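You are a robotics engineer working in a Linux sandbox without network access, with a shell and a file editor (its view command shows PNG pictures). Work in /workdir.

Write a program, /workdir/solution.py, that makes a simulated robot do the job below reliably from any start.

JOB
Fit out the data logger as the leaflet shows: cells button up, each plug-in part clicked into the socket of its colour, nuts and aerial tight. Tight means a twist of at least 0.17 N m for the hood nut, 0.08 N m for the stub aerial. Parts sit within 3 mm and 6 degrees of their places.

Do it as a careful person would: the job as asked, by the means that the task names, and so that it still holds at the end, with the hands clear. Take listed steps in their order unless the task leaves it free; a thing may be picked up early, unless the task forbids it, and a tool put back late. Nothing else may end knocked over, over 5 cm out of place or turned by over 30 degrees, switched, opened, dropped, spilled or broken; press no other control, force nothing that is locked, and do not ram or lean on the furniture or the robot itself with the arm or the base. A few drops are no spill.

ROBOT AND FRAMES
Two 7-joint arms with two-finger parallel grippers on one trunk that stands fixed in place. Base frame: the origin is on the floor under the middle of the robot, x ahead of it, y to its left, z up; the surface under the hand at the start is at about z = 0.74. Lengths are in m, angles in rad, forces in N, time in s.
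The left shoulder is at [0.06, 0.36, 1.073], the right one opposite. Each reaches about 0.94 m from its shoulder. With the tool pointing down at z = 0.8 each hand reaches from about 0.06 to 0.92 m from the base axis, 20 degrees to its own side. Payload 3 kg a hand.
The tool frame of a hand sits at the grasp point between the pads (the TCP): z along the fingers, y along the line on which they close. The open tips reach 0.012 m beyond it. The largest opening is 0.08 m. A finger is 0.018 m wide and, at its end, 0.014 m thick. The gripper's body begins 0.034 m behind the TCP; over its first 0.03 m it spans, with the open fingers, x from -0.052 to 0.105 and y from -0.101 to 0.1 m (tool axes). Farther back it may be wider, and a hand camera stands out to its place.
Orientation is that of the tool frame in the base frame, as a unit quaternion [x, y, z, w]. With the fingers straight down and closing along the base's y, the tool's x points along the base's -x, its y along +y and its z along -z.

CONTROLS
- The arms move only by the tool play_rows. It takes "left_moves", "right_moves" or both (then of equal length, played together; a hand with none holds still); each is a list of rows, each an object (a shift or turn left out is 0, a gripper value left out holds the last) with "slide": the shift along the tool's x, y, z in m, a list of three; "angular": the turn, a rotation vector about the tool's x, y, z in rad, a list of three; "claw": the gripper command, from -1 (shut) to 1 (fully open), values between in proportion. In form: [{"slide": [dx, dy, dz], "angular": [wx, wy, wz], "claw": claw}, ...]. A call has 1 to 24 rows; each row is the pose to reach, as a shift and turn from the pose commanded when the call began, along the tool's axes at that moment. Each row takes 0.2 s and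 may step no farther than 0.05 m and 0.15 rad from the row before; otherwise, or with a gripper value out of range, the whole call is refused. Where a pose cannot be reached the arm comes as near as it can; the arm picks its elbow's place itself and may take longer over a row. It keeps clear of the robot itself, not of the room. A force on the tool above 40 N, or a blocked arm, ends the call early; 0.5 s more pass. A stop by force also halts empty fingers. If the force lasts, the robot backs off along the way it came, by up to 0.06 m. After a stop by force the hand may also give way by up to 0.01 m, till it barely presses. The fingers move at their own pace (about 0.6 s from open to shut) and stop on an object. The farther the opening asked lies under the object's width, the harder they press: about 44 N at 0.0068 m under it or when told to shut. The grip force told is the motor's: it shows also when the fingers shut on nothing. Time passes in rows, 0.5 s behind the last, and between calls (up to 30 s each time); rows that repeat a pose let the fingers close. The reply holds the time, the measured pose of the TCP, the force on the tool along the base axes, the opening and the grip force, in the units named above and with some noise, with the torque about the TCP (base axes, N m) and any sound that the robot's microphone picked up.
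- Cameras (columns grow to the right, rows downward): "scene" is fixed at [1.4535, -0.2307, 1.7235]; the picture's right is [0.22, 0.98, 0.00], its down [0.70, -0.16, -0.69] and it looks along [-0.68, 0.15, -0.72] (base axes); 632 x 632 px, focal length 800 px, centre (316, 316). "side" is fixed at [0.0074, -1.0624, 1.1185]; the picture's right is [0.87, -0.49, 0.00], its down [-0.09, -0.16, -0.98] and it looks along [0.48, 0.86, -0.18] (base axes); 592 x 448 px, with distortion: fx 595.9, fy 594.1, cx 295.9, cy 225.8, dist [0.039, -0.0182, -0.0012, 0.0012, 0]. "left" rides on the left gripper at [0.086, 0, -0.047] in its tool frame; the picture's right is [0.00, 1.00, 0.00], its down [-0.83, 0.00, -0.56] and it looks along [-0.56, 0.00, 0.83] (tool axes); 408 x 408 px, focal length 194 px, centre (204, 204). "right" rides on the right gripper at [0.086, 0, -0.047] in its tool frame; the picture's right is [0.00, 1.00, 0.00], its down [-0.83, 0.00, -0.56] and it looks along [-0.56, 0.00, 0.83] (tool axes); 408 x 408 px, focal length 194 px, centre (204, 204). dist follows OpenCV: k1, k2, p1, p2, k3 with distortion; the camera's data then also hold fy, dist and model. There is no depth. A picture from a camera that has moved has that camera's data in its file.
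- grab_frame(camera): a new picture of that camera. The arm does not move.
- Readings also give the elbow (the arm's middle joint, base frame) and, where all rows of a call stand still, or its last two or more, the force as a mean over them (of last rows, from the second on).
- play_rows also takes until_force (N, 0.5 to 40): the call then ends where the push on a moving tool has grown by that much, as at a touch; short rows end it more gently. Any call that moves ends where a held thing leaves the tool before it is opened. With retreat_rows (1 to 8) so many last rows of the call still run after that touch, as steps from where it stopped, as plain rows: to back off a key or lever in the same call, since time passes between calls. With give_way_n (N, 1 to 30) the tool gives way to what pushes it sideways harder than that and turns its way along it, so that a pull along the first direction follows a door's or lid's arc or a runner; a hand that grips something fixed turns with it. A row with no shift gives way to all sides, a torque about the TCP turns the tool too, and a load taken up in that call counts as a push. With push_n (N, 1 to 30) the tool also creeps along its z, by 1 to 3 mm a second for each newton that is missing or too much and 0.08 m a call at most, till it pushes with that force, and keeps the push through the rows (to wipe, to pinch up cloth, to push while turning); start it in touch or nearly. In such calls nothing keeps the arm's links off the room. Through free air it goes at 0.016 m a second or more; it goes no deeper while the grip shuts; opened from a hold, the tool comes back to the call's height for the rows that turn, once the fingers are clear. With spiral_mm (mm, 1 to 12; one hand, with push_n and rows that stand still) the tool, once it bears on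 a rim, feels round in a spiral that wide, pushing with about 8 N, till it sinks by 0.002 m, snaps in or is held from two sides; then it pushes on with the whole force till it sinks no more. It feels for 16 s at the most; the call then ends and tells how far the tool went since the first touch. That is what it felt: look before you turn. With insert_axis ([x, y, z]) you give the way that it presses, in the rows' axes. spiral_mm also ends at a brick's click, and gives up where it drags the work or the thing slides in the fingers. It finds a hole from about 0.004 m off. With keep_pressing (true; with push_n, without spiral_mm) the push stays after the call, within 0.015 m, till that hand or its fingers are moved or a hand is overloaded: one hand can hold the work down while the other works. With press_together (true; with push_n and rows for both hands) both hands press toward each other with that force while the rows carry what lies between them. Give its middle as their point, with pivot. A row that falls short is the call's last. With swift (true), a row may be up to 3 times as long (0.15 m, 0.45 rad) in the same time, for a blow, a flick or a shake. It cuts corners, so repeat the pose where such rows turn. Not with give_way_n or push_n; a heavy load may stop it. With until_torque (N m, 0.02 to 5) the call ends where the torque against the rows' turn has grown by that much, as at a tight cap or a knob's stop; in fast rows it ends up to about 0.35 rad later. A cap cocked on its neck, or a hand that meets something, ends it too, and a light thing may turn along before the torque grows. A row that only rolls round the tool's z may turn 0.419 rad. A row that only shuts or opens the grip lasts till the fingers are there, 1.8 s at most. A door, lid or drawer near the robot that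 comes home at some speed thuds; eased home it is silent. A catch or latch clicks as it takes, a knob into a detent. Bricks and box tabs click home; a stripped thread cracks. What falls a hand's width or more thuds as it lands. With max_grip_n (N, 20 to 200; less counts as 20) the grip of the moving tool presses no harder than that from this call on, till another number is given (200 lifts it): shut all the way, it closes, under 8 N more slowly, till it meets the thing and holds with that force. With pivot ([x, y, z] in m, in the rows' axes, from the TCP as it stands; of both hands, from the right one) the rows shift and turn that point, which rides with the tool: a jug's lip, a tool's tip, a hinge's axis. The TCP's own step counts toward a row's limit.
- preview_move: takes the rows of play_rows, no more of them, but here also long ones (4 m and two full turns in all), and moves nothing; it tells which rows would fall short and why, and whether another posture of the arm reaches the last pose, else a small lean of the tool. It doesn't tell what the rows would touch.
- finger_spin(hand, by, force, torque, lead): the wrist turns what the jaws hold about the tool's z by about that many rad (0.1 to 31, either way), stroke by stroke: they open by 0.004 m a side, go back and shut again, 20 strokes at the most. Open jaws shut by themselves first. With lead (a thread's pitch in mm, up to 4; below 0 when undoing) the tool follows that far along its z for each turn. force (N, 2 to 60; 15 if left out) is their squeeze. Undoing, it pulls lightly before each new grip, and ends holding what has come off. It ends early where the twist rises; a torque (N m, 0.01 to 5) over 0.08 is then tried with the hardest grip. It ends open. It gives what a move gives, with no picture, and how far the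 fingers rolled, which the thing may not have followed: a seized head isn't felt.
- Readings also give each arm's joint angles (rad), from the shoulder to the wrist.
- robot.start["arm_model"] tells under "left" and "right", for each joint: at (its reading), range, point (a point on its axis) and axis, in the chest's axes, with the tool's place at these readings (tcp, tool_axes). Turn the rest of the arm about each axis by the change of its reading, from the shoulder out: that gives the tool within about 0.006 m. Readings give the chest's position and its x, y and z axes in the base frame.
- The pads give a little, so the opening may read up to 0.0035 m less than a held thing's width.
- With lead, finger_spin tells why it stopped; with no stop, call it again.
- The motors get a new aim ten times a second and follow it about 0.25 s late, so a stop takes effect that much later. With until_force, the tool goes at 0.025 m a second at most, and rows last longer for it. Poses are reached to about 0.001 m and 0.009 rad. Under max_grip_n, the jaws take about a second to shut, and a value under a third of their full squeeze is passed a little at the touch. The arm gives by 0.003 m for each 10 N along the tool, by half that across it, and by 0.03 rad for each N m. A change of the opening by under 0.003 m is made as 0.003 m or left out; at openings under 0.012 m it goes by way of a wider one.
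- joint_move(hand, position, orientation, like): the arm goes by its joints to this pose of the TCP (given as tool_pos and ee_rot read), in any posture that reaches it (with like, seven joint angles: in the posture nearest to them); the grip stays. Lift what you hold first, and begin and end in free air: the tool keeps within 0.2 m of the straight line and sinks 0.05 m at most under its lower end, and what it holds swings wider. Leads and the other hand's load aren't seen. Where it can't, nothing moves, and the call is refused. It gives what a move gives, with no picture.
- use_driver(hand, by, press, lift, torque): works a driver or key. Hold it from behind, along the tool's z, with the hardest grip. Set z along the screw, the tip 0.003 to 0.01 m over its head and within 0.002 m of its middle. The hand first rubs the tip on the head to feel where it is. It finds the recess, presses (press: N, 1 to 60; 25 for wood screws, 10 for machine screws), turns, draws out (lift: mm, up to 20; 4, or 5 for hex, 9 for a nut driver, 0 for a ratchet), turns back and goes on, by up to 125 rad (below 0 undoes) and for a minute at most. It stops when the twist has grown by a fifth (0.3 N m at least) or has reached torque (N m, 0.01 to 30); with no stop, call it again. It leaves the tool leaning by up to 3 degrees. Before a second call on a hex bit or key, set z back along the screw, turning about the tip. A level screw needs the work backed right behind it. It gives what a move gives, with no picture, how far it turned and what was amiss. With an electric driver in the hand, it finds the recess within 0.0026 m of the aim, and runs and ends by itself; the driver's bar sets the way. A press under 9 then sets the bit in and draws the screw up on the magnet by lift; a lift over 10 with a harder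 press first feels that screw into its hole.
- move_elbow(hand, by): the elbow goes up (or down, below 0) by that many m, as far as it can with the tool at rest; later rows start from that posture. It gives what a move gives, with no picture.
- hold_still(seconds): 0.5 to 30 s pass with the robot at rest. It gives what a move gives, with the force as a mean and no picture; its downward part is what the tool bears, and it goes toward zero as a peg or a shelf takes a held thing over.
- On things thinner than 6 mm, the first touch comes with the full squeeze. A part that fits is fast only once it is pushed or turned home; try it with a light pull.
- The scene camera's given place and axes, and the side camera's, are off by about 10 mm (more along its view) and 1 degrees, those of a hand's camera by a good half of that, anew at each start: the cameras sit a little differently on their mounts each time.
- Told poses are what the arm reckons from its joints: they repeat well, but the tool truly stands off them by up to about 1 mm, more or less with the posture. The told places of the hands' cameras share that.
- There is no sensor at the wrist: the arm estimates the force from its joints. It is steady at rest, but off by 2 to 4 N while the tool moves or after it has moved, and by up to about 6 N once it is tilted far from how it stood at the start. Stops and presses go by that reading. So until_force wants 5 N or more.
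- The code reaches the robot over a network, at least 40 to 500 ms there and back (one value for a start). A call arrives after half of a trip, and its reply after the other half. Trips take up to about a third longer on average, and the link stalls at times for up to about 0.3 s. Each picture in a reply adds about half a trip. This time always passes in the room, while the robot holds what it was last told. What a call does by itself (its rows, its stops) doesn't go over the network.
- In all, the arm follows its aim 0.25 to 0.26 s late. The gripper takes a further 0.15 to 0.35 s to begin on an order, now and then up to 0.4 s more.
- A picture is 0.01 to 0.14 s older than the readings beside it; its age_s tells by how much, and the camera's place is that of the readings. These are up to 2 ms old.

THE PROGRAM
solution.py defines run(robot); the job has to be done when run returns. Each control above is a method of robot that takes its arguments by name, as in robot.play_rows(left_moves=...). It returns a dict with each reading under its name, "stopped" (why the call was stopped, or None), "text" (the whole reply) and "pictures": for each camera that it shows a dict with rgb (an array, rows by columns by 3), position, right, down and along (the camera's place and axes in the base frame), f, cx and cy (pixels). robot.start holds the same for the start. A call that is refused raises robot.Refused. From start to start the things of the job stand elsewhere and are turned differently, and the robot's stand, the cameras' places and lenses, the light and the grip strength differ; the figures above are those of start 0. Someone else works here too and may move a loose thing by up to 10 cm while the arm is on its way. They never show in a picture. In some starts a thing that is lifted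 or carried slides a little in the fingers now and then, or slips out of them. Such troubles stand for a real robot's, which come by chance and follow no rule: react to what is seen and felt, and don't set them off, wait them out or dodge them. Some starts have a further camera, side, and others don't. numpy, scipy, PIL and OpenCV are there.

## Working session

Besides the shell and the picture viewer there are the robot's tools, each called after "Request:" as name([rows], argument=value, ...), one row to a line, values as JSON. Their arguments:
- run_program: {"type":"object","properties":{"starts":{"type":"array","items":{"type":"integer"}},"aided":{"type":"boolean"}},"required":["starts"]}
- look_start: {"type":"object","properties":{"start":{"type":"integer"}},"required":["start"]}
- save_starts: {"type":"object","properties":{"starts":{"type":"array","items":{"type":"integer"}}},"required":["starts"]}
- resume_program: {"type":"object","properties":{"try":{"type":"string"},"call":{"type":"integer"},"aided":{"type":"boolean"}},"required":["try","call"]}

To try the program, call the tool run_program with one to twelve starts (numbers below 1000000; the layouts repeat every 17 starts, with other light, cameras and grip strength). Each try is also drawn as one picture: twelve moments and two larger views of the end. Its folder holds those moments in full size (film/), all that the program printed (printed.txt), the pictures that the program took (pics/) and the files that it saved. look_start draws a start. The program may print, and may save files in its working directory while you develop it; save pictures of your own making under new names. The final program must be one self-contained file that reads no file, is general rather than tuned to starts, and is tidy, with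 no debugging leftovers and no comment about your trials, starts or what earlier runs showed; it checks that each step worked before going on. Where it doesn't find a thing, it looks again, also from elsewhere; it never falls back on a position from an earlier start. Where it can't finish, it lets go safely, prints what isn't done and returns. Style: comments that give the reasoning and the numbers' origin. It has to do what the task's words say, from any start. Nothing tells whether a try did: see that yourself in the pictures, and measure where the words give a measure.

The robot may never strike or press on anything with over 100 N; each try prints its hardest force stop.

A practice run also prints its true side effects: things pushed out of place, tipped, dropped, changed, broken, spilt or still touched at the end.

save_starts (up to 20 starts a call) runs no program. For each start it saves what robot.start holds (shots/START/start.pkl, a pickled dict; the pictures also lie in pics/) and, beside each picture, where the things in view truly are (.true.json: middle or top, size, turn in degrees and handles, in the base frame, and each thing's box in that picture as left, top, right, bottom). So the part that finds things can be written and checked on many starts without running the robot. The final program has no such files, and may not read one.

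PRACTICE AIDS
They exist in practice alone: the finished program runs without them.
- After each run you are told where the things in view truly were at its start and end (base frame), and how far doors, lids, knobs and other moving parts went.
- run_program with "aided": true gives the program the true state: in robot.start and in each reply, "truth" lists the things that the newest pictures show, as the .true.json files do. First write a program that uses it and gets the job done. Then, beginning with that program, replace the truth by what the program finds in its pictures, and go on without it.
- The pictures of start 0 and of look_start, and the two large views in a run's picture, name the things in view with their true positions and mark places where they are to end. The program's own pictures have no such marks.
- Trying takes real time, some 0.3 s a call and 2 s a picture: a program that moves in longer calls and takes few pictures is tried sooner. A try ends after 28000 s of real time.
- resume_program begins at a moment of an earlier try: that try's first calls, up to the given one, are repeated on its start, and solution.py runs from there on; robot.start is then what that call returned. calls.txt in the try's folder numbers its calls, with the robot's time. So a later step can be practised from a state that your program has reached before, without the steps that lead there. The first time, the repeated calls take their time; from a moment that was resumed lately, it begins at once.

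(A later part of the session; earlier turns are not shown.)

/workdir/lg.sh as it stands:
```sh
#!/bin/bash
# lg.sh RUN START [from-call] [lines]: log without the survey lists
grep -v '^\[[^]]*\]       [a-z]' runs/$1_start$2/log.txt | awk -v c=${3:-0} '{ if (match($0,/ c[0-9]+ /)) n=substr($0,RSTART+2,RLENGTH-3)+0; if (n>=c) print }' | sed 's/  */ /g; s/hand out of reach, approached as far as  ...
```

Request:
run_program(starts=[17,19,20,22,26,30,31,32], aided=true)

```text
start 17: the program ran to its end; ended at 1730 s after 1033 calls; force stops 0; side effects: logger cell on the floor; picture: runs/018_start17/film.png
truly, at the start (base frame, m): lithium cell middle [0.758, -0.058, 0.775], turned -147.0 degrees; lithium cell middle [0.636, -0.075, 0.775], turned 53.0 degrees; lithium cell middle [0.842, -0.219, 0.753], turned -106.0 degrees; lithium cell middle [0.82, -0.239, 0.765], turned 60.0 degrees; desiccant canister middle [0.718, -0.266, 0.768], turned 144.0 degrees; circuit board middle [0.757, 0.09, 0.768], turned -90.0 degrees; logger hood middle [0.645, 0.355, 0.797], turned 0.0 degrees; terminal plug middle [0.504, -0.233, 0.756], turned -149.0 degrees; terminal plug middle [0.563, -0.091, 0.756], turned 73.0 degrees; terminal plug middle [0.472, -0.103, 0.749], turned 100.0 degrees; terminal plug middle [0.518, -0.137, 0.756], turned 14.0 degrees; blade fuse middle [0.422, -0.151, 0.746], turned 101.0 degrees; memory module middle [0.589, -0.264, 0.756], turned -16.0 degrees; radio module middle [0.642, -0.252, 0.756], turned 122.0 degrees; hood nut middle [0.628, -0.123, 0.76], turned -1.0 degrees; hood nut middle [0.66, -0.165, 0.76], turned 41.0 degrees
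truly, at the end (base frame, m): lithium cell middle [0.647, 0.13, 0.784], turned -132.0 degrees; lithium cell middle [0.647, 0.169, 0.784], turned 64.0 degrees; lithium cell middle [0.16, -0.133, 0.013], turned 140.0 degrees; lithium cell middle [0.647, 0.089, 0.784], turned 85.0 degrees; desiccant canister middle [0.646, 0.01, 0.776], turned 153.0 degrees; circuit board middle [0.577, 0.089, 0.776], turned -90.0 degrees; logger hood middle [0.646, 0.355, 0.797], turned 0.0 degrees; terminal plug middle [0.572, 0.161, 0.786], turned 89.0 degrees; terminal plug middle [0.572, 0.138, 0.786], turned 90.0 degrees; terminal plug middle [0.572, 0.115, 0.786], turned 90.0 degrees; terminal plug middle [0.571, 0.092, 0.786], turned 90.0 degrees; blade fuse middle [0.571, 0.07, 0.784], turned 90.0 degrees; memory module middle [0.571, 0.047, 0.789], turned 90.0 degrees; radio module middle [0.571, 0.019, 0.791], turned 90.0 degrees; hood nut middle [0.628, -0.123, 0.76], turned -1.0 degrees; hood nut middle [0.66, -0.165, 0.76], turned 41.0 degrees
SKIPPED cell 4
SKIPPED hood
Giving up, as dev stop. Not done: hood, nut 1, nut 2, aerial.

start 19: the program ran to its end; ended at 2173 s after 1166 calls; force stops 0; side effects: none; picture: runs/018_start19/film.png
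truly, at the start (base frame, m): lithium cell middle [0.815, -0.075, 0.775], turned -90.0 degrees; lithium cell middle [0.815, -0.13, 0.775], turned -90.0 degrees; lithium cell middle [0.886, -0.162, 0.765], turned -160.0 degrees; lithium cell middle [0.875, -0.283, 0.765], turned 30.0 degrees; desiccant canister middle [0.734, -0.143, 0.768], turned 154.0 degrees; circuit board middle [0.807, 0.09, 0.768], turned -90.0 degrees; logger hood middle [0.7, 0.327, 0.797], turned 5.0 degrees; terminal plug middle [0.598, -0.336, 0.746], turned -6.0 degrees; terminal plug middle [0.549, -0.173, 0.756], turned 153.0 degrees; terminal plug middle [0.634, -0.086, 0.756], turned -113.0 degrees; terminal plug middle [0.587, -0.088, 0.756], turned -180.0 degrees; blade fuse middle [0.462, -0.196, 0.746], turned -179.0 degrees; memory module middle [0.518, -0.238, 0.746], turned -39.0 degrees; radio module middle [0.692, -0.119, 0.756], turned -13.0 degrees; hood nut middle [0.78, -0.252, 0.76], turned -18.0 degrees; hood nut middle [0.697, -0.215, 0.76], turned -158.0 degrees
truly, at the end (base frame, m): lithium cell middle [0.696, 0.129, 0.784], turned 111.0 degrees; lithium cell middle [0.697, 0.17, 0.784], turned -136.0 degrees; lithium cell middle [0.696, 0.049, 0.784], turned 40.0 degrees; lithium cell middle [0.696, 0.09, 0.784], turned -112.0 degrees; desiccant canister middle [0.695, 0.009, 0.776], turned 171.0 degrees; circuit board middle [0.628, 0.09, 0.776], turned -90.0 degrees; logger hood middle [0.659, 0.09, 0.805], turned -90.0 degrees; terminal plug middle [0.622, 0.163, 0.786], turned 90.0 degrees; terminal plug middle [0.622, 0.139, 0.786], turned 90.0 degrees; terminal plug middle [0.622, 0.116, 0.786], turned 90.0 degrees; terminal plug middle [0.622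, 0.093, 0.786], turned 90.0 degrees; blade fuse middle [0.622, 0.071, 0.784], turned 90.0 degrees; memory module middle [0.622, 0.048, 0.789], turned 90.0 degrees; radio module middle [0.622, 0.02, 0.791], turned 89.0 degrees; hood nut middle [0.66, 0.2, 0.834], turned -81.0 degrees; hood nut middle [0.659, -0.022, 0.834], turned 168.0 degrees

start 20: the program ran to its end; ended at 1856 s after 814 calls; force stops 0; side effects: none; picture: runs/018_start20/film.png
truly, at the start (base frame, m): lithium cell middle [0.786, -0.158, 0.775], turned -178.0 degrees; lithium cell middle [0.639, -0.179, 0.775], turned -116.0 degrees; lithium cell middle [0.859, -0.288, 0.765], turned -99.0 degrees; lithium cell middle [0.791, -0.362, 0.775], turned 86.0 degrees; desiccant canister middle [0.673, -0.35, 0.768], turned 107.0 degrees; circuit board middle [0.757, -0.01, 0.768], turned -90.0 degrees; logger hood middle [0.645, 0.255, 0.797], turned 0.0 degrees; terminal plug middle [0.499, -0.357, 0.756], turned -2.0 degrees; terminal plug middle [0.548, -0.181, 0.756], turned -134.0 degrees; terminal plug middle [0.414, -0.215, 0.746], turned -107.0 degrees; terminal plug middle [0.488, -0.208, 0.756], turned -144.0 degrees; blade fuse middle [0.412, -0.289, 0.746], turned -21.0 degrees; memory module middle [0.62, -0.365, 0.756], turned -125.0 degrees; radio module middle [0.717, -0.355, 0.756], turned 102.0 degrees; hood nut middle [0.667, -0.223, 0.76], turned 78.0 degrees; hood nut middle [0.65, -0.295, 0.76], turned -84.0 degrees
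truly, at the end (base frame, m): lithium cell middle [0.646, 0.029, 0.784], turned -138.0 degrees; lithium cell middle [0.647, -0.011, 0.784], turned -129.0 degrees; lithium cell middle [0.646, -0.05, 0.784], turned 119.0 degrees; lithium cell middle [0.647, 0.07, 0.784], turned 163.0 degrees; desiccant canister middle [0.646, -0.09, 0.776], turned 151.0 degrees; circuit board middle [0.578, -0.01, 0.776], turned -90.0 degrees; logger hood middle [0.61, -0.011, 0.805], turned -90.0 degrees; terminal plug middle [0.573, 0.062, 0.786], turned 90.0 degrees; terminal plug middle [0.573, 0.039, 0.786], turned 89.0 degrees; terminal plug middle [0.573, 0.016, 0.786], turned 89.0 degrees; terminal plug middle [0.572, -0.007, 0.786], turned 89.0 degrees; blade fuse middle [0.412, -0.289, 0.746], turned -21.0 degrees; memory module middle [0.572, -0.052, 0.79], turned 90.0 degrees; radio module middle [0.572, -0.08, 0.791], turned 89.0 degrees; hood nut middle [0.611, 0.101, 0.834], turned 56.0 degrees; hood nut middle [0.61, -0.121, 0.834], turned -168.0 degrees
SKIPPED fuse

start 22: the program ran to its end; ended at 1322 s after 920 calls; force stops 0; side effects: none; picture: runs/018_start22/film.png
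truly, at the start (base frame, m): lithium cell middle [0.783, -0.039, 0.775], turned -149.0 degrees; lithium cell middle [0.765, -0.13, 0.775], turned -90.0 degrees; lithium cell middle [0.855, -0.188, 0.765], turned 63.0 degrees; lithium cell middle [0.747, -0.206, 0.775], turned 76.0 degrees; desiccant canister middle [0.705, -0.24, 0.768], turned -90.0 degrees; circuit board middle [0.757, 0.09, 0.768], turned -90.0 degrees; logger hood middle [0.661, 0.358, 0.797], turned -6.0 degrees; terminal plug middle [0.647, -0.285, 0.746], turned -78.0 degrees; terminal plug middle [0.507, -0.182, 0.756], turned -139.0 degrees; terminal plug middle [0.579, -0.181, 0.756], turned 85.0 degrees; terminal plug middle [0.466, -0.112, 0.746], turned -7.0 degrees; blade fuse middle [0.563, -0.101, 0.756], turned -45.0 degrees; memory module middle [0.389, -0.252, 0.746], turned 168.0 degrees; radio module middle [0.711, -0.101, 0.756], turned 106.0 degrees; hood nut middle [0.64, -0.206, 0.76], turned 148.0 degrees; hood nut middle [0.643, -0.118, 0.76], turned 0.0 degrees
truly, at the end (base frame, m): lithium cell middle [0.643, 0.088, 0.785], turned -105.0 degrees; lithium cell middle [0.647, 0.17, 0.784], turned -39.0 degrees; lithium cell middle [0.646, 0.05, 0.784], turned -66.0 degrees; lithium cell middle [0.647, 0.13, 0.784], turned 125.0 degrees; desiccant canister middle [0.646, 0.009, 0.776], turned -79.0 degrees; circuit board middle [0.579, 0.09, 0.776], turned -90.0 degrees; logger hood middle [0.646, 0.209, 0.825], turned -50.0 degrees; terminal plug middle [0.573, 0.162, 0.786], turned 90.0 degrees; terminal plug middle [0.573, 0.139, 0.786], turned 89.0 degrees; terminal plug middle [0.573, 0.117, 0.786], turned 89.0 degrees; terminal plug middle [0.573, 0.094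, 0.786], turned 89.0 degrees; blade fuse middle [0.573, 0.071, 0.784], turned 89.0 degrees; memory module middle [0.573, 0.048, 0.79], turned 89.0 degrees; radio module middle [0.572, 0.02, 0.792], turned 89.0 degrees; hood nut middle [0.64, -0.206, 0.76], turned 148.0 degrees; hood nut middle [0.643, -0.118, 0.76], turned 0.0 degrees
SKIPPED hood
Giving up, as dev stop. Not done: hood, nut 1, nut 2, aerial.

start 26: the program ran to its end; ended at 1948 s after 1035 calls; force stops 0; side effects: logger dryer is still touched; picture: runs/018_start26/film.png
truly, at the start (base frame, m): lithium cell middle [0.765, -0.125, 0.775], turned -90.0 degrees; lithium cell middle [0.765, -0.18, 0.775], turned -90.0 degrees; lithium cell middle [0.82, -0.237, 0.765], turned -91.0 degrees; lithium cell middle [0.777, -0.316, 0.775], turned 152.0 degrees; desiccant canister middle [0.727, -0.344, 0.75], turned 176.0 degrees; circuit board middle [0.757, 0.04, 0.768], turned -90.0 degrees; logger hood middle [0.639, 0.365, 0.797], turned -179.0 degrees; terminal plug middle [0.604, -0.385, 0.746], turned -100.0 degrees; terminal plug middle [0.567, -0.135, 0.756], turned 26.0 degrees; terminal plug middle [0.5, -0.147, 0.756], turned -132.0 degrees; terminal plug middle [0.408, -0.218, 0.746], turned 19.0 degrees; blade fuse middle [0.489, -0.218, 0.756], turned 89.0 degrees; memory module middle [0.511, -0.341, 0.749], turned 156.0 degrees; radio module middle [0.669, -0.148, 0.756], turned 67.0 degrees; hood nut middle [0.667, -0.211, 0.76], turned -96.0 degrees; hood nut middle [0.737, -0.229, 0.76], turned -71.0 degrees
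truly, at the end (base frame, m): lithium cell middle [0.647, 0.12, 0.784], turned -48.0 degrees; lithium cell middle [0.647, 0.08, 0.784], turned -64.0 degrees; lithium cell middle [0.647, 0.0, 0.784], turned -68.0 degrees; lithium cell middle [0.647, 0.04, 0.784], turned -171.0 degrees; desiccant canister middle [0.078, 0.069, 0.15], turned -163.0 degrees; circuit board middle [0.579, 0.04, 0.776], turned -90.0 degrees; logger hood middle [0.61, 0.04, 0.805], turned 90.0 degrees; terminal plug middle [0.573, 0.113, 0.786], turned 90.0 degrees; terminal plug middle [0.573, 0.09, 0.786], turned 90.0 degrees; terminal plug middle [0.573, 0.066, 0.786], turned 90.0 degrees; terminal plug middle [0.573, 0.043, 0.786], turned 89.0 degrees; blade fuse middle [0.573, 0.021, 0.785], turned 89.0 degrees; memory module middle [0.572, -0.002, 0.789], turned -90.0 degrees; radio module middle [0.572, -0.03, 0.791], turned 90.0 degrees; hood nut middle [0.61, -0.071, 0.834], turned -90.0 degrees; hood nut middle [0.61, 0.151, 0.834], turned -63.0 degrees
SKIPPED desiccant canister

start 30: the program ran to its end; ended at 1960 s after 942 calls; force stops 0; side effects: none; picture: runs/018_start30/film.png
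truly, at the start (base frame, m): lithium cell middle [0.78, -0.183, 0.775], turned 153.0 degrees; lithium cell middle [0.677, -0.173, 0.775], turned 171.0 degrees; lithium cell middle [0.88, -0.269, 0.765], turned 124.0 degrees; lithium cell middle [0.822, -0.387, 0.765], turned 72.0 degrees; desiccant canister middle [0.762, -0.365, 0.768], turned -176.0 degrees; circuit board middle [0.807, -0.01, 0.768], turned -90.0 degrees; logger hood middle [0.695, 0.255, 0.797], turned 0.0 degrees; terminal plug middle [0.601, -0.435, 0.746], turned 18.0 degrees; terminal plug middle [0.57, -0.195, 0.756], turned 160.0 degrees; terminal plug middle [0.635, -0.178, 0.756], turned -168.0 degrees; terminal plug middle [0.46, -0.179, 0.746], turned 86.0 degrees; blade fuse middle [0.517, -0.181, 0.746], turned 65.0 degrees; memory module middle [0.439, -0.36, 0.746], turned 64.0 degrees; radio module middle [0.7, -0.325, 0.756], turned 140.0 degrees; hood nut middle [0.69, -0.415, 0.75], turned 47.0 degrees; hood nut middle [0.756, -0.275, 0.76], turned -21.0 degrees
truly, at the end (base frame, m): lithium cell middle [0.696, 0.029, 0.784], turned -179.0 degrees; lithium cell middle [0.696, -0.011, 0.784], turned 166.0 degrees; lithium cell middle [0.696, -0.051, 0.784], turned -26.0 degrees; lithium cell middle [0.696, 0.069, 0.784], turned 136.0 degrees; desiccant canister middle [0.696, -0.09, 0.776], turned -142.0 degrees; circuit board middle [0.628, -0.011, 0.776], turned -90.0 degrees; logger hood middle [0.659, -0.01, 0.805], turned -90.0 degrees; terminal plug middle [0.622, 0.061, 0.786], turned 90.0 degrees; terminal plug middle [0.622, 0.038, 0.786], turned 90.0 degrees; terminal plug middle [0.622, 0.015, 0.786], turned 89.0 degrees; terminal plug middle [0.622, -0.007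, 0.787], turned 89.0 degrees; blade fuse middle [0.622, -0.029, 0.784], turned 89.0 degrees; memory module middle [0.622, -0.053, 0.789], turned 89.0 degrees; radio module middle [0.622, -0.081, 0.791], turned 89.0 degrees; hood nut middle [0.66, -0.121, 0.834], turned -14.0 degrees; hood nut middle [0.66, 0.101, 0.834], turned -3.0 degrees

start 31: the program ran to its end; ended at 2105 s after 1190 calls; force stops 0; side effects: none; picture: runs/018_start31/film.png
truly, at the start (base frame, m): lithium cell middle [0.878, -0.104, 0.775], turned -65.0 degrees; lithium cell middle [0.817, -0.091, 0.775], turned 5.0 degrees; lithium cell middle [0.852, -0.228, 0.775], turned -27.0 degrees; lithium cell middle [0.94, -0.335, 0.753], turned 81.0 degrees; desiccant canister middle [0.785, -0.289, 0.768], turned -150.0 degrees; circuit board middle [0.857, 0.04, 0.768], turned -90.0 degrees; logger hood middle [0.745, 0.305, 0.797], turned 0.0 degrees; terminal plug middle [0.695, -0.305, 0.756], turned 23.0 degrees; terminal plug middle [0.6, -0.216, 0.756], turned -91.0 degrees; terminal plug middle [0.662, -0.203, 0.756], turned 106.0 degrees; terminal plug middle [0.589, -0.175, 0.756], turned 100.0 degrees; blade fuse middle [0.538, -0.218, 0.746], turned -99.0 degrees; memory module middle [0.667, -0.276, 0.756], turned 171.0 degrees; radio module middle [0.739, -0.287, 0.756], turned -5.0 degrees; hood nut middle [0.827, -0.304, 0.76], turned -56.0 degrees; hood nut middle [0.741, -0.172, 0.76], turned -25.0 degrees
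truly, at the end (base frame, m): lithium cell middle [0.747, -0.001, 0.784], turned 125.0 degrees; lithium cell middle [0.746, 0.08, 0.784], turned -176.0 degrees; lithium cell middle [0.746, 0.04, 0.784], turned 162.0 degrees; lithium cell middle [0.746, 0.12, 0.784], turned -153.0 degrees; desiccant canister middle [0.747, -0.041, 0.776], turned -84.0 degrees; circuit board middle [0.679, 0.04, 0.776], turned -90.0 degrees; logger hood middle [0.71, 0.04, 0.805], turned -90.0 degrees; terminal plug middle [0.673, 0.112, 0.786], turned -90.0 degrees; terminal plug middle [0.673, 0.089, 0.786], turned 90.0 degrees; terminal plug middle [0.673, 0.066, 0.786], turned 90.0 degrees; terminal plug middle [0.673, 0.043, 0.786], turned 90.0 degrees; blade fuse middle [0.673, 0.021, 0.785], turned 91.0 degrees; memory module middle [0.673, -0.003, 0.789], turned 91.0 degrees; radio module middle [0.673, -0.031, 0.791], turned 90.0 degrees; hood nut middle [0.71, 0.15, 0.834], turned -125.0 degrees; hood nut middle [0.711, -0.072, 0.834], turned -68.0 degrees
SKIPPED aerial

start 32: the program ran to its end; ended at 2296 s after 1168 calls; force stops 0; side effects: none; picture: runs/018_start32/film.png
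truly, at the start (base frame, m): lithium cell middle [0.803, -0.053, 0.775], turned -162.0 degrees; lithium cell middle [0.815, -0.13, 0.775], turned -90.0 degrees; lithium cell middle [0.897, -0.201, 0.753], turned 78.0 degrees; lithium cell middle [0.741, -0.289, 0.765], turned 90.0 degrees; desiccant canister middle [0.688, -0.196, 0.768], turned -118.0 degrees; circuit board middle [0.807, 0.09, 0.768], turned -90.0 degrees; logger hood middle [0.695, 0.355, 0.797], turned 0.0 degrees; terminal plug middle [0.506, -0.335, 0.746], turned -171.0 degrees; terminal plug middle [0.599, -0.181, 0.756], turned 5.0 degrees; terminal plug middle [0.569, -0.17, 0.756], turned 3.0 degrees; terminal plug middle [0.465, -0.082, 0.746], turned -16.0 degrees; blade fuse middle [0.393, -0.096, 0.746], turned -3.0 degrees; memory module middle [0.615, -0.216, 0.756], turned -86.0 degrees; radio module middle [0.681, -0.276, 0.754], turned -27.0 degrees; hood nut middle [0.755, -0.085, 0.76], turned -90.0 degrees; hood nut middle [0.742, -0.165, 0.76], turned 90.0 degrees
truly, at the end (base frame, m): lithium cell middle [0.696, 0.089, 0.784], turned 20.0 degrees; lithium cell middle [0.696, 0.13, 0.784], turned -162.0 degrees; lithium cell middle [0.697, 0.05, 0.784], turned -137.0 degrees; lithium cell middle [0.696, 0.17, 0.784], turned 35.0 degrees; desiccant canister middle [0.696, 0.009, 0.776], turned -94.0 degrees; circuit board middle [0.628, 0.089, 0.776], turned -90.0 degrees; logger hood middle [0.659, 0.09, 0.805], turned -90.0 degrees; terminal plug middle [0.622, 0.161, 0.786], turned 91.0 degrees; terminal plug middle [0.622, 0.138, 0.786], turned 90.0 degrees; terminal plug middle [0.622, 0.115, 0.786], turned 90.0 degrees; terminal plug middle [0.622, 0.092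, 0.786], turned 91.0 degrees; blade fuse middle [0.622, 0.07, 0.785], turned 90.0 degrees; memory module middle [0.622, 0.047, 0.79], turned 91.0 degrees; radio module middle [0.622, 0.019, 0.791], turned 90.0 degrees; hood nut middle [0.66, -0.021, 0.834], turned -143.0 degrees; hood nut middle [0.66, 0.201, 0.834], turned 23.0 degrees
```

```bash
cd /workdir; for n in 17 19 20 22 26 30 31 32; do echo "== $n"; grep -E "TROUBLE|TEST DROP|SKIPPED|REFUSED|jiggle|CRASH|Traceback|heard: a thud|missing" runs/018_start$n/log.txt | cut -c1-170; done
```

```text
== 17
[ 131.4 c69 p22]   survey missing []
[ 428.1 c233 p54]   TEST DROP cell [590.2  90.3 908. ]
[ 436.7 c238 p54] TROUBLE in hand_over : the cell has left the fingers
[ 642.1 c381 p99]   survey missing ['cell']
[ 680.6 c408 p108] TROUBLE in advance : no cell is to be seen
[ 680.6 c408 p108] SKIPPED cell 4
[1514.7 c894 p189] REFUSED joint_move it found no way there; nothing moved
[1601.7 c941 p196] TROUBLE in pick : the hood has left the fingers
[1654.2 c978 p208] TROUBLE in recheck : no hand can look there
[1689.0 c1005 p217] TROUBLE in recheck : no hand can look there
[1725.5 c1032 p226] TROUBLE in recheck : no hand can look there
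[1725.5 c1032 p226] SKIPPED hood
== 19
[  77.3 c60 p19]   survey missing []
[ 923.5 c601 p113] REFUSED joint_move it found no way there; nothing moved
[1062.9 c691 p127] TROUBLE in hand_over : the radio module has twisted in the fingers
[1361.7 c887 p158]   TEST DROP hood [667.8 113.5 938.4]
[1366.1 c890 p158] TROUBLE in travel : the hood has left the fingers
[1513.1 c997 p186]   jiggle moved [ 0.5 -0.5 -2.8]
== 20
[ 134.9 c68 p22]   survey missing []
[ 862.3 c484 p96] REFUSED joint_move it found no way there; nothing moved
[1133.4 c621 p116] TROUBLE in travel : the right arm has no clear way
[1146.0 c630 p119] TROUBLE in travel : the right arm has no clear way
[1160.1 c639 p122] TROUBLE in travel : the right arm has no clear way
[1172.5 c648 p125] TROUBLE in travel : the right arm has no clear way
[1172.5 c648 p125] SKIPPED fuse
== 22
[  74.3 c60 p19]   survey missing []
[ 487.9 c340 p72] TROUBLE in travel : the blue plug has left the fingers
[1239.7 c854 p163]   TEST DROP hood [651.1 221.7 932.3]
[1243.8 c857 p163] TROUBLE in travel : the hood has left the fingers
[1275.1 c882 p170] TROUBLE in pick : the left hand met something
[1295.9 c899 p174] TROUBLE in pick : the left hand met something
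[1317.2 c917 p178] TROUBLE in pick : the left hand met something
[1317.2 c917 p178] SKIPPED hood
== 26
[  77.0 c60 p19]   survey missing []
[ 315.7 c207 p49]   TEST DROP desiccant canister [590.2  40.2 907.8]
[ 323.2 c212 p49] TROUBLE in hand_over : the desiccant canister has left the fingers
[ 507.1 c355 p94]   survey missing ['desiccant canister']
[ 553.7 c391 p106] TROUBLE in advance : no desiccant canister is to be seen
[ 553.7 c391 p106] SKIPPED desiccant canister
[ 633.7 c450 p119] REFUSED joint_move it found no way there; nothing moved
[1161.3 c775 p168] TROUBLE in confirm : the memory module is not home yet
[1198.8 c801 p172] REFUSED joint_move it found no way there; nothing moved
[1763.8 c974 p202] TROUBLE in hand_over : the aerial has slid too far to be handed over
== 30
[ 128.4 c69 p22]   survey missing []
[ 569.3 c342 p75] REFUSED joint_move it found no way there; nothing moved
[ 854.6 c517 p101] REFUSED joint_move it found no way there; nothing moved
[ 934.8 c565 p108] TROUBLE in pick : the fingers closed to 24 mm, not 20 mm
[1055.2 c633 p119] REFUSED joint_move it found no way there; nothing moved
[1134.5 c683 p126] REFUSED joint_move it found no way there; nothing moved
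[1742.2 c863 p156] TROUBLE in pick : the fingers closed to 0 mm, not 16 mm
== 31
[  79.1 c60 p19]   survey missing []
[ 202.0 c108 p28] REFUSED joint_move it found no way there; nothing moved
[ 203.3 c110 p28] REFUSED joint_move it found no way there; nothing moved
[ 219.6 c119 p30]   TEST DROP cell [689.7  39.1 922.7]
[ 226.9 c124 p30] TROUBLE in hand_over : the cell has left the fingers
[ 296.2 c178 p46]   survey missing []
[1100.2 c695 p137] TROUBLE in travel : the red plug has left the fingers
[2030.1 c1125 p218] TROUBLE in pick : the fingers closed to 62 mm, not 67 mm
[2052.3 c1145 p222] TROUBLE in pick : the fingers closed to 62 mm, not 67 mm
[2076.6 c1167 p226] TROUBLE in pick : the fingers closed to 62 mm, not 67 mm
[2098.7 c1187 p230] TROUBLE in pick : the fingers closed to 62 mm, not 67 mm
[2098.7 c1187 p230] SKIPPED aerial
== 32
[ 178.0 c109 p35]   survey missing []
[ 583.3 c344 p79]   TEST DROP cell [640.   91.7 907.8]
[ 590.9 c349 p79] TROUBLE in hand_over : the cell has left the fingers
[1528.7 c938 p182] TROUBLE in pick : the hood has twisted in the fingers
[1583.7 c973 p188]   jiggle moved [-0.3 -0.4 -2.7]
[2116.7 c1107 p213] TROUBLE in pick : the aerial has left the fingers
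```

```bash
cd /workdir && W=210 ./lg.sh 018 20 600 22; echo; W=210 ./lg.sh 018 31 1085 30
```

```text
[1076.7 c601 p113] call play_rows {'until_force': 8} -> stopped in row 7 (left hand): the force on the tool changed by as much as was asked; the commanded pose now lies on the row's line, as far along as the to
[1085.0 c602 p113] call play_rows {'push_n': 10, 'spiral_mm': 4} -> stopped in row 8 (left hand): it sank and bears again, or is held from two sides; the commanded pose is now the measured one ['the left tool w
[1089.3 c603 p113] call play_rows {'until_force': 32} -> stopped in row 17 (left hand): the force on the tool changed by as much as was asked; the commanded pose now lies on the row's line, as far along as the 
[1089.3 c603 p113] push: before [-1.6 -0.7 7.2] after [-0.8 -0.6 6.5] 
[1094.8 c604 p113] call play_rows {'push_n': 10, 'spiral_mm': 4} -> stopped in row 8 (left hand): it sank and bears again, or is held from two sides; the commanded pose is now the measured one ['the left tool w
[1099.2 c605 p113] call play_rows {'until_force': 32} -> stopped in row 18 (left hand): the force on the tool changed by as much as was asked; the commanded pose now lies on the row's line, as far along as the 
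[1099.2 c605 p113] push: before [-1.1 -1.4 6.5] after [-0.4 -0.8 6.2] 
[1108.1 c606 p113] call play_rows {'push_n': 10, 'spiral_mm': 4} -> stopped in row 8 (left hand): it sank and bears again, or is held from two sides; the commanded pose is now the measured one ['the left tool w
[1112.7 c607 p113] call play_rows {'until_force': 32} -> None ['heard: snap'] [572.5 -51.7 796.2] F [-3.1, 3.2, 23.0] w 0.012
[1113.8 c608 p113] push: before [0. 0. 5.5] after [ 1.1 -1.5 0.8] click
[1113.8 c608 p113] inserted True [-1.6 0.3 0.8]
[1116.4 c610 p113] FITTED memory module
[1116.4 c610 p113] STEP fuse cpu 79
[1133.4 c621 p116] inspect 3 fuse [ 412.1 -289.2 745.5] q 0.49 ERR [ 0.1 -0.2 -0.5] tilt 90/90 moved 0.3
[1133.4 c621 p116] pick fuse right give cost 3.3/0.3 yaw -111 lean 0 w 8/21 at [ 416.8 -277. 752.9]
[1133.4 c621 p116] TROUBLE in travel : the right arm has no clear way
[1133.4 c621 p116] STEP fuse cpu 80
[1146.0 c630 p119] inspect 3 fuse [ 412.2 -289.2 745.1] q 0.49 ERR [ 0.2 -0.2 -0.9] tilt 90/90 moved 0.4
[1146.0 c630 p119] pick fuse right give cost 4.9/2.0 yaw -111 lean 0 w 8/21 at [ 416.9 -277. 754.1]
[1146.0 c630 p119] TROUBLE in travel : the right arm has no clear way
[1146.0 c630 p119] STEP fuse cpu 81
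[1160.1 c639 p122] inspect 3 fuse [ 412.1 -289.1 745.5] q 0.49 ERR [ 0.1 -0.1 -0.5] tilt 90/90 moved 0.4

[1826.8 c1090 p213] track nut moved [-0.5 -0. -0.2 0. -0. -0. ] q 0.57 ERR [-0.3 -1. -0.7] tilt 0/0
[1826.8 c1090 p213] track nut moved [-0.5 -0. -0.2 -0. -0. -0. ] q 0.57 ERR [-0.4 -1. -0.7] tilt 0/0
[1831.0 c1092 p213] call play_rows {'until_force': 8} -> stopped in row 9 (right hand): the force on the tool changed by as much as was asked; the commanded pose now lies on the row's line, as far along as the 
[1831.0 c1092 p213] inserted True [0.5 0.1 5.8]
[1893.8 c1093 p213] call finger_spin {'hand': 'right', 'by': 31, 'force': 28, 'torque': 0.25, 'lead': 1.0} -> None ['fingers rolled: 18.151'] [710.7 -71.9 847.8] F [-1.0, 0.3, 0.1] w 0.0356
[1962.4 c1095 p213] call finger_spin {'hand': 'right', 'by': 31, 'force': 28, 'torque': 0.25, 'lead': 1.0} -> None ['fingers rolled: 18.5'] [710.5 -72.7 845.6] F [-1.3, -2.1, -0.7] w 0.0383
[1981.8 c1097 p213] call finger_spin {'hand': 'right', 'by': 31, 'force': 28, 'torque': 0.25, 'lead': 1.0} -> the twist at the wrist rose to the torque asked for ['fingers rolled: 1.134'] [710.3 -72.4 845.6] F 
[1997.9 c1099 p213] call finger_spin {'hand': 'right', 'by': 1, 'force': 45, 'torque': 0.25, 'lead': 1.0} -> the twist at the wrist rose to the torque asked for ['fingers rolled: 0.017'] [710.4 -71.8 846.1] F [
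[2000.8 c1103 p214] track nut moved [ 0.5 0.2 -0.3 0.1 -0. -0. ] q 0.56 ERR [-0.6 -0.1 -1.4] tilt 0/0
[2000.8 c1103 p214] FITTED nut 2
[2000.8 c1103 p214] STEP aerial cpu 144
[2017.2 c1117 p217] inspect 3 aerial [ 772.1 -224.6 758.2] q 0.44 moved 0.5
[2017.2 c1117 p217] pick aerial right move cost 4.8/0.6 yaw -28 lean 0 w 67/76 at [ 772.3 -224.2 763.6]
[2024.4 c1121 p218] track aerial moved [-0.1 0.3 0.3 -0. 0. -0. ] q 0.46 
[2030.1 c1125 p218] TROUBLE in pick : the fingers closed to 62 mm, not 67 mm
[2030.1 c1125 p218] STEP aerial cpu 146
[2041.2 c1137 p221] inspect 3 aerial [ 774.7 -221.4 758. ] q 0.40 moved 4.1
[2041.2 c1137 p221] pick aerial right move cost 4.8/0.6 yaw -28 lean 0 w 67/76 at [ 774.9 -220.9 763.5]
[2046.4 c1141 p222] track aerial moved [-0.2 -0.2 0.3 -0. 0. 0.4] q 0.45 
[2052.3 c1145 p222] TROUBLE in pick : the fingers closed to 62 mm, not 67 mm
[2052.3 c1145 p222] STEP aerial cpu 147
[2063.7 c1157 p225] inspect 3 aerial [ 776.2 -218.1 757.9] q 0.42 moved 3.7
[2063.7 c1157 p225] pick aerial right move cost 4.8/0.6 yaw -29 lean 0 w 67/76 at [ 776.5 -217.6 763.4]
[2070.7 c1163 p226] track aerial moved [-0.4 0. 0.2 -0. 0. 1. ] q 0.45 
[2076.6 c1167 p226] TROUBLE in pick : the fingers closed to 62 mm, not 67 mm
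[2076.6 c1167 p226] STEP aerial cpu 148
[2087.8 c1179 p229] inspect 3 aerial [ 777.8 -215.1 757.7] q 0.41 moved 3.4
[2087.8 c1179 p229] pick aerial right move cost 4.8/0.6 yaw -28 lean 0 w 67/76 at [ 778. -214.7 763.1]
[2092.9 c1183 p230] track aerial moved [-0.4 -0.2 0.3 -0. 0. 1. ] q 0.45 
[2098.7 c1187 p230] TROUBLE in pick : the fingers closed to 62 mm, not 67 mm
```

```bash
cd /workdir && W=230 ./lg.sh 018 22 850 30; echo; W=230 ./lg.sh 018 17 925 14; echo;  W=230 ./lg.sh 018 32 920 32
```

```text
[1239.7 c854 p163] TEST DROP hood [651.1 221.7 932.3]
[1243.8 c857 p163] TROUBLE in travel : the hood has left the fingers
[1255.9 c867 p166] found 1 of 1 in 3 views
[1255.9 c867 p166] + hood [646. 208.8 779.4] q 0.42 ERR [ 1.4 0.7 -0.2] tilt 16/20
[1255.9 c867 p166] STEP hood cpu 112
[1266.5 c876 p169] inspect 3 hood [660.6 224.7 776.1] q 0.42 ERR [ 7.7 6.8 -1.7] tilt 0/20 moved 21.9
[1266.5 c876 p169] pick hood left move cost 0.0/0.0 yaw -50 lean 0 w 25/34 at [660.7 224.8 855.6]
[1272.1 c880 p170] track hood moved [ 0.2 0.8 -0.6 -0. 0. 1. ] q 0.32 ERR [ 7.9 7.6 -2.3] tilt 0/20
[1275.1 c882 p170] call play_rows {'until_force': 8} -> stopped in row 2 (left hand): the force on the tool changed by as much as was asked; the commanded pose now lies on the row's line, as far along as the tool got [] [660.7 226
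[1275.1 c882 p170] TROUBLE in pick : the left hand met something
[1275.1 c882 p170] STEP hood cpu 113
[1287.2 c893 p173] inspect 3 hood [651.8 215.5 778. ] q 0.46 ERR [ 6.2 5.3 -0.9] tilt 5/20 moved 13.7
[1287.2 c893 p173] pick hood left move cost 0.1/0.0 yaw -51 lean 5 w 25/34 at [655.9 220.4 857.3]
[1292.8 c897 p174] track hood moved [-0.6 0.3 -0.5 -0. -0. 0.9] q 0.38 ERR [ 5.6 5.7 -1.4] tilt 5/20
[1295.9 c899 p174] call play_rows {'until_force': 8} -> stopped in row 2 (left hand): the force on the tool changed by as much as was asked; the commanded pose now lies on the row's line, as far along as the tool got [] [655.7 220
[1295.9 c899 p174] TROUBLE in pick : the left hand met something
[1295.9 c899 p174] STEP hood cpu 114
[1308.9 c911 p177] inspect 3 hood [654. 218.2 777.4] q 0.47 ERR [ 6. 5.2 -1.4] tilt 0/20 moved 3.6
[1308.9 c911 p177] pick hood left move cost 0.0/0.0 yaw -50 lean 0 w 25/34 at [654. 218.2 856.9]
[1314.3 c915 p178] track hood moved [ 1.1 2.3 -0.2 0. -0. 1. ] q 0.34 ERR [ 7.1 7.5 -1.6] tilt 0/20
[1317.2 c917 p178] call play_rows {'until_force': 8} -> stopped in row 2 (left hand): the force on the tool changed by as much as was asked; the commanded pose now lies on the row's line, as far along as the tool got [] [655.3 219
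[1317.2 c917 p178] TROUBLE in pick : the left hand met something
[1317.2 c917 p178] SKIPPED hood
[1322.2 c920 p178] END cpu 116

[1585.9 c932 p195] inspect 3 hood [645. 354.2 750.6] q 0.44 ERR [-0.1 -0.6 -0.2] tilt 0/0 moved 0.5
[1585.9 c932 p195] pick hood left fit cost 0.2/0.0 yaw 0 lean 0 w 25/34 at [644.9 354.4 830.1]
[1592.7 c936 p196] track hood moved [ 0.3 0.4 0. 0. -0.1 0. ] q 0.31 ERR [ 0.2 -0.2 -0.2] tilt 0/0
[1599.9 c940 p196] call play_rows {'until_force': 32} -> stopped in row 2 (left hand): the held thing left the tool; the commanded pose is now the measured one [] [644.4 354.5 856.4] F [-0.5, 0.9, -1.2] w 0.0022
[1601.7 c941 p196] TROUBLE in pick : the hood has left the fingers
[1617.1 c951 p199] found 1 of 1 in 3 views
[1617.1 c951 p199] + hood [646.2 354.1 751.4] q 0.43 ERR [ 0.2 -0.8 0.6] tilt 0/0
[1617.1 c951 p199] STEP hood cpu 157
[1629.5 c960 p202] track cell moved [ 1.3 -1.4 0.3 -0. 0.1 -0.2] q 0.45 ERR [-0.5 -0.3 0.6] tilt 0/0
[1640.9 c969 p205] track cell moved [ 0.2 -0.7 0.7 -0.8 -0.4 -0.2] q 0.50 ERR [-0.3 -0.9 0.9] tilt 1/0
[1654.2 c978 p208] track cell moved [ 0.1 -1. 0.8 -0.4 -0.3 -0.3] q 0.50 ERR [-0.7 -0.5 0.9] tilt 1/0
[1654.2 c978 p208] TROUBLE in recheck : no hand can look there
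[1654.2 c978 p208] STEP hood cpu 159
[1666.1 c987 p211] track cell moved [ 1.4 -1.3 0.4 -0.3 -0.1 0.1] q 0.47 ERR [-0.4 -0.2 0.8] tilt 0/0

[1514.3 c929 p181] inspect 3 hood [695.2 356.5 751. ] q 0.53 ERR [0.2 1.4 0.2] tilt 0/0 moved 1.4
[1514.3 c929 p181] pick hood left fit cost 0.2/0.0 yaw 0 lean 0 w 25/34 at [695.3 356.4 830.5]
[1520.5 c933 p182] track hood moved [ 0.7 -0.1 -0.1 0. -0.1 0.2] q 0.41 ERR [0.8 1.3 0. ] tilt 0/0
[1527.0 c937 p182] call play_rows {'until_force': 32} -> stopped in row 2 (left hand): the held thing left the tool; the commanded pose is now the measured one [] [695.1 356.3 851.1] F [0.4, 1.1, -6.1] w 0.0072
[1528.7 c938 p182] TROUBLE in pick : the hood has twisted in the fingers
[1537.4 c943 p183] track hood moved [ 0.3 0. 7. -0.2 -2.2 0.2] q -0.01 ERR [0.1 5.8 9.9] tilt 2/5
[1537.4 c943 p183] track hood moved [ 1.3 -0.1 7.5 -0.1 -0.6 0.3] q -0.00 ERR [0. 5.5 9.4] tilt 1/5
[1540.0 c945 p183] call play_rows {'until_force': 8} -> stopped in row 1 (left hand): the force on the tool changed by as much as was asked; the commanded pose now lies on the row's line, as far along as the tool got [] [420.4 59.
[1542.0 c947 p183] parked hood [420.4 59.5 757.1] q -0.00 ERR [0.4 2.6 3.3] tilt 0/5
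[1542.0 c947 p183] STEP hood cpu 154
[1553.0 c957 p186] inspect 3 hood [420.4 60.7 741.1] q 0.26 ERR [0.2 0.7 0.3] tilt 0/0 moved 16.1
[1553.0 c957 p186] pick hood left fit cost 0.1/0.0 yaw -75 lean 0 w 25/34 at [420.1 60.8 820.6]
[1558.8 c961 p187] track hood moved [ 0.2 -0.4 -0.7 0. 0. 0.1] q 0.17 ERR [ 0.5 0.3 -0.4] tilt 0/0
[1573.4 c970 p188] track hood moved [ 0.5 0.1 0.2 -0.1 0.1 -0.3] q 0.30 ERR [0.6 2.8 0. ] tilt 0/0
[1573.4 c970 p188] track hood moved [-2. -0.3 0.6 0.1 0.2 -0.2] q 0.30 ERR [ 0.3 0.3 -0.4] tilt 0/0
[1578.2 c972 p188] call play_rows {'until_force': 8} -> stopped in row 11 (left hand): the force on the tool changed by as much as was asked; the commanded pose now lies on the row's line, as far along as the tool got [] [660. 93.
[1583.7 c973 p188] call play_rows {'push_n': 10} -> None [] [659.7 92.7 838.4] F [-2.3, -1.7, 6.5] w 0.0259
[1583.7 c973 p188] jiggle moved [-0.3 -0.4 -2.7]
[1583.7 c973 p188] inserted True [-0. -1.3 -0.5]
[1587.4 c977 p189] track hood moved [ 0.4 -0.5 -0.1 -0.1 -0.3 0.6] q 0.45 ERR [ 0.7 0.3 -0.1] tilt 0/0
[1598.8 c987 p192] track hood moved [ 0.3 0.4 0.1 -0.2 -0.1 0.6] q 0.53 ERR [0.8 1.3 0.1] tilt 0/0
[1598.8 c987 p192] FITTED hood
[1598.8 c987 p192] STEP nut 1 cpu 157
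[1616.5 c997 p195] inspect 3 nut [ 742.4 -163.1 760.4] q 0.50 ERR [0.4 1.9 0.3] tilt 0/0 moved 0.1
[1616.5 c997 p195] pick nut right move cost 4.0/0.0 yaw 33 lean 0 w 24/33 at [ 742.4 -163.1 767.9]
[1622.3 c1001 p196] track nut moved [-0.4 -0.4 0.3 0. -0. 0.2] q 0.56 ERR [0.1 1.5 0.5] tilt 0/0
[1637.4 c1010 p197] track nut moved [ 0.6 0.1 -0.1 0. -0.5 0. ] q 0.59 ERR [-1.1 1.8 -0. ] tilt 0/0
[1637.4 c1010 p197] track nut moved [ 0.8 0.1 -0.2 0. -0.1 0. ] q 0.59 ERR [-1.2 1.9 0.1] tilt 0/0
[1640.4 c1012 p197] call play_rows {'until_force': 8} -> stopped in row 2 (right hand): the force on the tool changed by as much as was asked; the commanded pose now lies on the row's line, as far along as the tool got [] [470.5 5
[1642.3 c1014 p197] parked nut [469.9 60.2 750.5] q 0.59 ERR [ -0.1 2.2 -30.6] tilt 0/0
[1642.3 c1014 p197] STEP nut 1 cpu 160
[1658.6 c1025 p200] inspect 3 nut [471.3 59.8 750.8] q 0.49 ERR [0.3 0.8 0.7] tilt 0/0 moved 1.6
```

```bash
cd /workdir && cat rec.py; python rec.py runs/018_start17 left 936 942; python rec.py runs/018_start32 left 933 940;  python rec.py runs/018_start32 right 1100 1108; for n in 19 20 26 30 31; do c=$(grep "pick hood" runs/018_start$n/log.txt | head -1 | sed 's/.* c\([0-9]*\) p.*/\1/'); echo start $n; python rec.py runs/018_start$n left $((c+6)) $((c+9)); done
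```

```text
import pickle,sys,numpy as np
def recs(path):
    f=open(path+'/rec.pkl','rb'); out=[pickle.load(f)]
    while True:
        try: out.append(pickle.load(f))
        except EOFError: return out
if __name__=='__main__':
    r=recs(sys.argv[1]); h=sys.argv[2]
    for i in range(int(sys.argv[3]),int(sys.argv[4])+1):
        n,x=r[i]
        if isinstance(x,str) or n=='grab_frame': print(i,n,x if isinstance(x,str) else ''); continue
        print(i,n,round(x['time_s'],1),np.round(np.array(x[h+'_tool_pos'])*1000,1),x[h+'_ee_rot'],'F',x[h+'_contact_force'],'w',x[h+'_width'],'q',x[h+'_joint angles'],x['stopped'])
        if len(sys.argv)>5: print('    ',x['text'][:int(sys.argv[5])])
936 grab_frame 
937 play_rows 1594.7 [645.  354.1 851.9] [0.001, 1.0, 0.001, 0.001] F [1.6, -1.5, 1.0] w 0.034 q [0.016, 0.433, -0.005, 2.093, 0.0, 0.613, 0.009] None
938 play_rows 1596.5 [644.8 354.6 830.5] [0.001, 1.0, -0.003, 0.004] F [0.1, -0.3, 1.5] w 0.034 q [0.009, 0.478, 0.0, 2.094, 0.007, 0.562, 0.0] None
939 play_rows 1597.9 [644.7 354.7 830.7] [0.001, 1.0, -0.002, 0.004] F [0.0, -0.5, 1.4] w 0.0259 q [0.009, 0.476, 0.0, 2.094, 0.007, 0.562, 0.002] None
940 play_rows 1599.9 [644.4 354.5 856.4] [0.001, 1.0, -0.002, 0.005] F [-0.5, 0.9, -1.2] w 0.0022 q [0.009, 0.422, 0.0, 2.101, 0.009, 0.607, 0.0] stopped in row 2 (left hand): the held thing left the tool; the commanded pose is now the measured one
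941 hold_still 1601.7 [644.4 354.4 856.6] [0.001, 1.0, -0.002, 0.005] F [-0.6, 0.8, -1.2] w 0.0019 q [0.009, 0.422, 0.0, 2.101, 0.009, 0.607, 0.0] None
942 play_rows 1603.7 [644.4 354.3 856.5] [0.002, 1.0, -0.002, 0.005] F [-0.6, 0.7, -1.2] w 0.0799 q [0.009, 0.422, 0.0, 2.101, 0.009, 0.607, 0.0] None
933 grab_frame 
934 play_rows 1522.2 [695.4 356.3 851.9] [-0.003, 1.0, 0.002, 0.0] F [2.1, 0.7, -0.8] w 0.0338 q [-0.014, 0.553, 0.021, 1.885, -0.021, 0.703, 0.026] None
935 play_rows 1523.7 [695.5 356.3 831.1] [-0.003, 1.0, -0.003, 0.0] F [1.1, 2.0, 0.4] w 0.0338 q [-0.019, 0.593, 0.026, 1.881, -0.014, 0.667, 0.017] None
936 play_rows 1525.0 [695.5 356.4 831. ] [-0.005, 1.0, -0.003, 0.0] F [0.8, 1.6, 0.5] w 0.0259 q [-0.019, 0.593, 0.024, 1.881, -0.014, 0.667, 0.023] None
937 play_rows 1527.0 [695.1 356.3 851.1] [-0.007, 1.0, -0.003, 0.0] F [0.4, 1.1, -6.1] w 0.0072 q [-0.019, 0.553, 0.024, 1.887, -0.01, 0.702, 0.024] stopped in row 2 (left hand): the held thing left the tool; the commanded pose is now the measured one
938 hold_still 1528.7 [695.2 356.3 851.2] [-0.007, 1.0, -0.003, 0.0] F [0.5, 1.2, -6.1] w 0.0072 q [-0.019, 0.553, 0.024, 1.887, -0.01, 0.702, 0.024] None
939 play_rows 1530.3 [695.1 356.  933. ] [-0.007, 1.0, -0.004, 0.0] F [0.6, 1.5, -5.6] w 0.0072 q [-0.021, 0.414, 0.028, 1.871, -0.007, 0.857, 0.023] None
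940 joint_move 1532.4 [418.7  60.  928.9] [0.707, 0.707, -0.001, 0.001] F [1.1, 2.1, -4.2] w 0.0072 q [0.602, -0.009, 0.094, 2.494, 0.005, 0.653, -0.878] None
1100 joint_move 2107.5 [ 700.6 -105.9  806.1] [0.762, -0.648, 0.001, 0.001] F [1.2, -1.2, 0.1] w 0.0225 q [0.36, 0.778, 0.021, 1.62, -0.028, 0.744, -1.337] None
1101 hold_still 2108.7 [ 700.7 -105.8  806.3] [0.761, -0.649, 0.001, 0.001] F [1.2, -1.4, 0.1] w 0.0225 q [0.36, 0.778, 0.021, 1.62, -0.026, 0.744, -1.335] None
1102 grab_frame 
1103 play_rows 2110.4 [ 700.4 -106.4  788.5] [0.761, -0.649, -0.001, -0.002] F [-0.3, -1.4, 0.1] w 0.0225 q [0.353, 0.812, 0.028, 1.613, -0.023, 0.714, -1.342] None
1104 play_rows 2111.9 [ 700.3 -106.3  765.7] [0.761, -0.649, -0.001, -0.002] F [0.4, -1.6, -0.7] w 0.0225 q [0.351, 0.859, 0.03, 1.597, -0.026, 0.684, -1.34] None
1105 play_rows 2113.2 [ 700.2 -106.1  765.8] [0.761, -0.649, 0.001, 0.001] F [0.3, -1.7, -0.1] w 0.0135 q [0.358, 0.859, 0.023, 1.593, -0.033, 0.689, -1.333] None
1106 play_rows 2115.0 [ 701.3 -105.8  790.1] [0.761, -0.649, 0.001, 0.001] F [-0.9, -1.0, -0.7] w 0.0 q [0.354, 0.812, 0.026, 1.607, -0.035, 0.723, -1.332] stopped in row 2 (right hand): the held thing left the tool; the commanded pose is now the measured one
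1107 hold_still 2116.7 [ 701.3 -105.8  790. ] [0.761, -0.649, 0.001, 0.001] F [-0.8, -0.9, -0.7] w 0.0 q [0.354, 0.812, 0.026, 1.607, -0.035, 0.723, -1.332] None
1108 play_rows 2118.0 [ 701.1 -105.8  842.3] [0.761, -0.649, 0.001, 0.001] F [0.7, -0.7, 0.0] w 0.0 q [0.349, 0.714, 0.035, 1.63, -0.037, 0.799, -1.33] None
start 19
883 play_rows 1355.3 [699.7 327.6 830.2] [-0.039, 0.999, 0.004, 0.002] F [0.5, 0.5, 1.9] w 0.0338 q [0.056, 0.607, -0.005, 1.862, -0.005, 0.67, 0.136] None
884 play_rows 1356.5 [699.6 327.9 830.2] [-0.04, 0.999, 0.003, 0.003] F [1.0, 0.7, 1.6] w 0.0259 q [0.056, 0.606, -0.005, 1.862, -0.005, 0.668, 0.136] None
885 play_rows 1358.1 [699.6 328.  854.3] [-0.039, 0.999, 0.004, 0.002] F [0.2, -0.4, -6.0] w 0.0259 q [0.056, 0.56, -0.005, 1.866, -0.005, 0.714, 0.136] None
886 play_rows 1359.4 [699.4 328.2 929.6] [-0.039, 0.999, 0.004, 0.002] F [1.1, 0.2, -5.6] w 0.0259 q [0.056, 0.431, -0.005, 1.852, -0.005, 0.855, 0.134] None
start 20
663 play_rows 1197.2 [644.6 255.5 829.8] [0.002, 1.0, -0.002, 0.001] F [2.4, -0.2, 1.2] w 0.0338 q [0.185, 0.501, -0.009, 2.053, 0.014, 0.586, 0.161] None
664 play_rows 1198.7 [644.7 255.4 830.2] [0.002, 1.0, -0.001, 0.001] F [2.9, -0.5, 1.5] w 0.0258 q [0.187, 0.499, -0.01, 2.054, 0.012, 0.585, 0.164] None
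665 play_rows 1200.6 [645.3 255.9 854.8] [0.003, 1.0, -0.002, 0.001] F [2.9, 0.4, -7.1] w 0.0258 q [0.185, 0.45, -0.01, 2.056, 0.012, 0.634, 0.161] None
666 joint_move 1203.0 [645.2 255.7 854.9] [0.003, 1.0, -0.002, 0.001] F [2.2, 0.7, -5.9] w 0.0258 q [0.185, 0.45, -0.01, 2.056, 0.012, 0.634, 0.161] None
start 26
845 play_rows 1266.1 [639.3 365.4 829.9] [-0.008, 1.0, -0.002, 0.001] F [-1.3, 0.5, 1.8] w 0.0345 q [-0.002, 0.469, -0.007, 2.11, 0.012, 0.56, -0.003] None
846 play_rows 1267.4 [639.3 365.5 829.9] [-0.012, 1.0, -0.001, 0.001] F [-2.4, 0.1, 3.9] w 0.026 q [0.0, 0.468, -0.009, 2.11, 0.012, 0.56, 0.005] None
847 play_rows 1269.0 [638.9 365.1 854. ] [-0.012, 1.0, -0.002, 0.0] F [-0.3, -0.7, -5.9] w 0.026 q [0.0, 0.415, -0.01, 2.115, 0.012, 0.609, 0.007] None
848 play_rows 1270.6 [639.5 365.  938.9] [-0.012, 1.0, -0.002, 0.0] F [0.3, -1.3, -5.0] w 0.026 q [0.002, 0.258, -0.012, 2.094, 0.009, 0.789, 0.01] None
start 30
728 play_rows 1213.7 [695.  254.5 830.5] [0.003, 1.0, 0.001, 0.004] F [-0.8, -0.6, -1.1] w 0.0343 q [0.168, 0.611, -0.002, 1.852, -0.002, 0.67, 0.159] None
729 play_rows 1215.1 [695.  254.7 830.3] [0.003, 1.0, 0.0, 0.004] F [-0.5, 0.6, -0.7] w 0.026 q [0.168, 0.613, -0.002, 1.852, -0.002, 0.668, 0.161] None
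730 play_rows 1216.8 [694.8 254.7 855.4] [0.004, 1.0, 0.001, 0.004] F [-0.4, -0.1, -5.6] w 0.026 q [0.168, 0.562, -0.002, 1.859, -0.002, 0.712, 0.159] None
731 play_rows 1218.3 [694.7 255.3 927.2] [0.004, 1.0, 0.001, 0.003] F [0.6, 0.1, -5.5] w 0.026 q [0.166, 0.442, -0.002, 1.843, -0.003, 0.848, 0.159] None
start 31
979 play_rows 1516.9 [745.2 305.1 829.5] [-0.001, 1.0, -0.001, -0.001] F [-0.1, 0.4, 2.3] w 0.034 q [0.079, 0.731, 0.0, 1.637, 0.002, 0.777, 0.08] None
980 play_rows 1518.1 [745.  304.7 829.8] [-0.001, 1.0, -0.002, 0.001] F [-1.7, -1.3, 1.3] w 0.0257 q [0.079, 0.728, 0.002, 1.641, 0.003, 0.77, 0.079] None
981 play_rows 1519.7 [745.1 305.6 854.3] [-0.001, 1.0, -0.002, 0.001] F [-0.7, -0.2, -4.6] w 0.0257 q [0.077, 0.682, 0.002, 1.648, 0.003, 0.808, 0.077] None
982 play_rows 1521.0 [745.5 305.5 927.7] [-0.001, 1.0, -0.002, 0.001] F [0.6, -0.6, -4.3] w 0.0257 q [0.077, 0.571, 0.002, 1.63, 0.003, 0.939, 0.079] None
```

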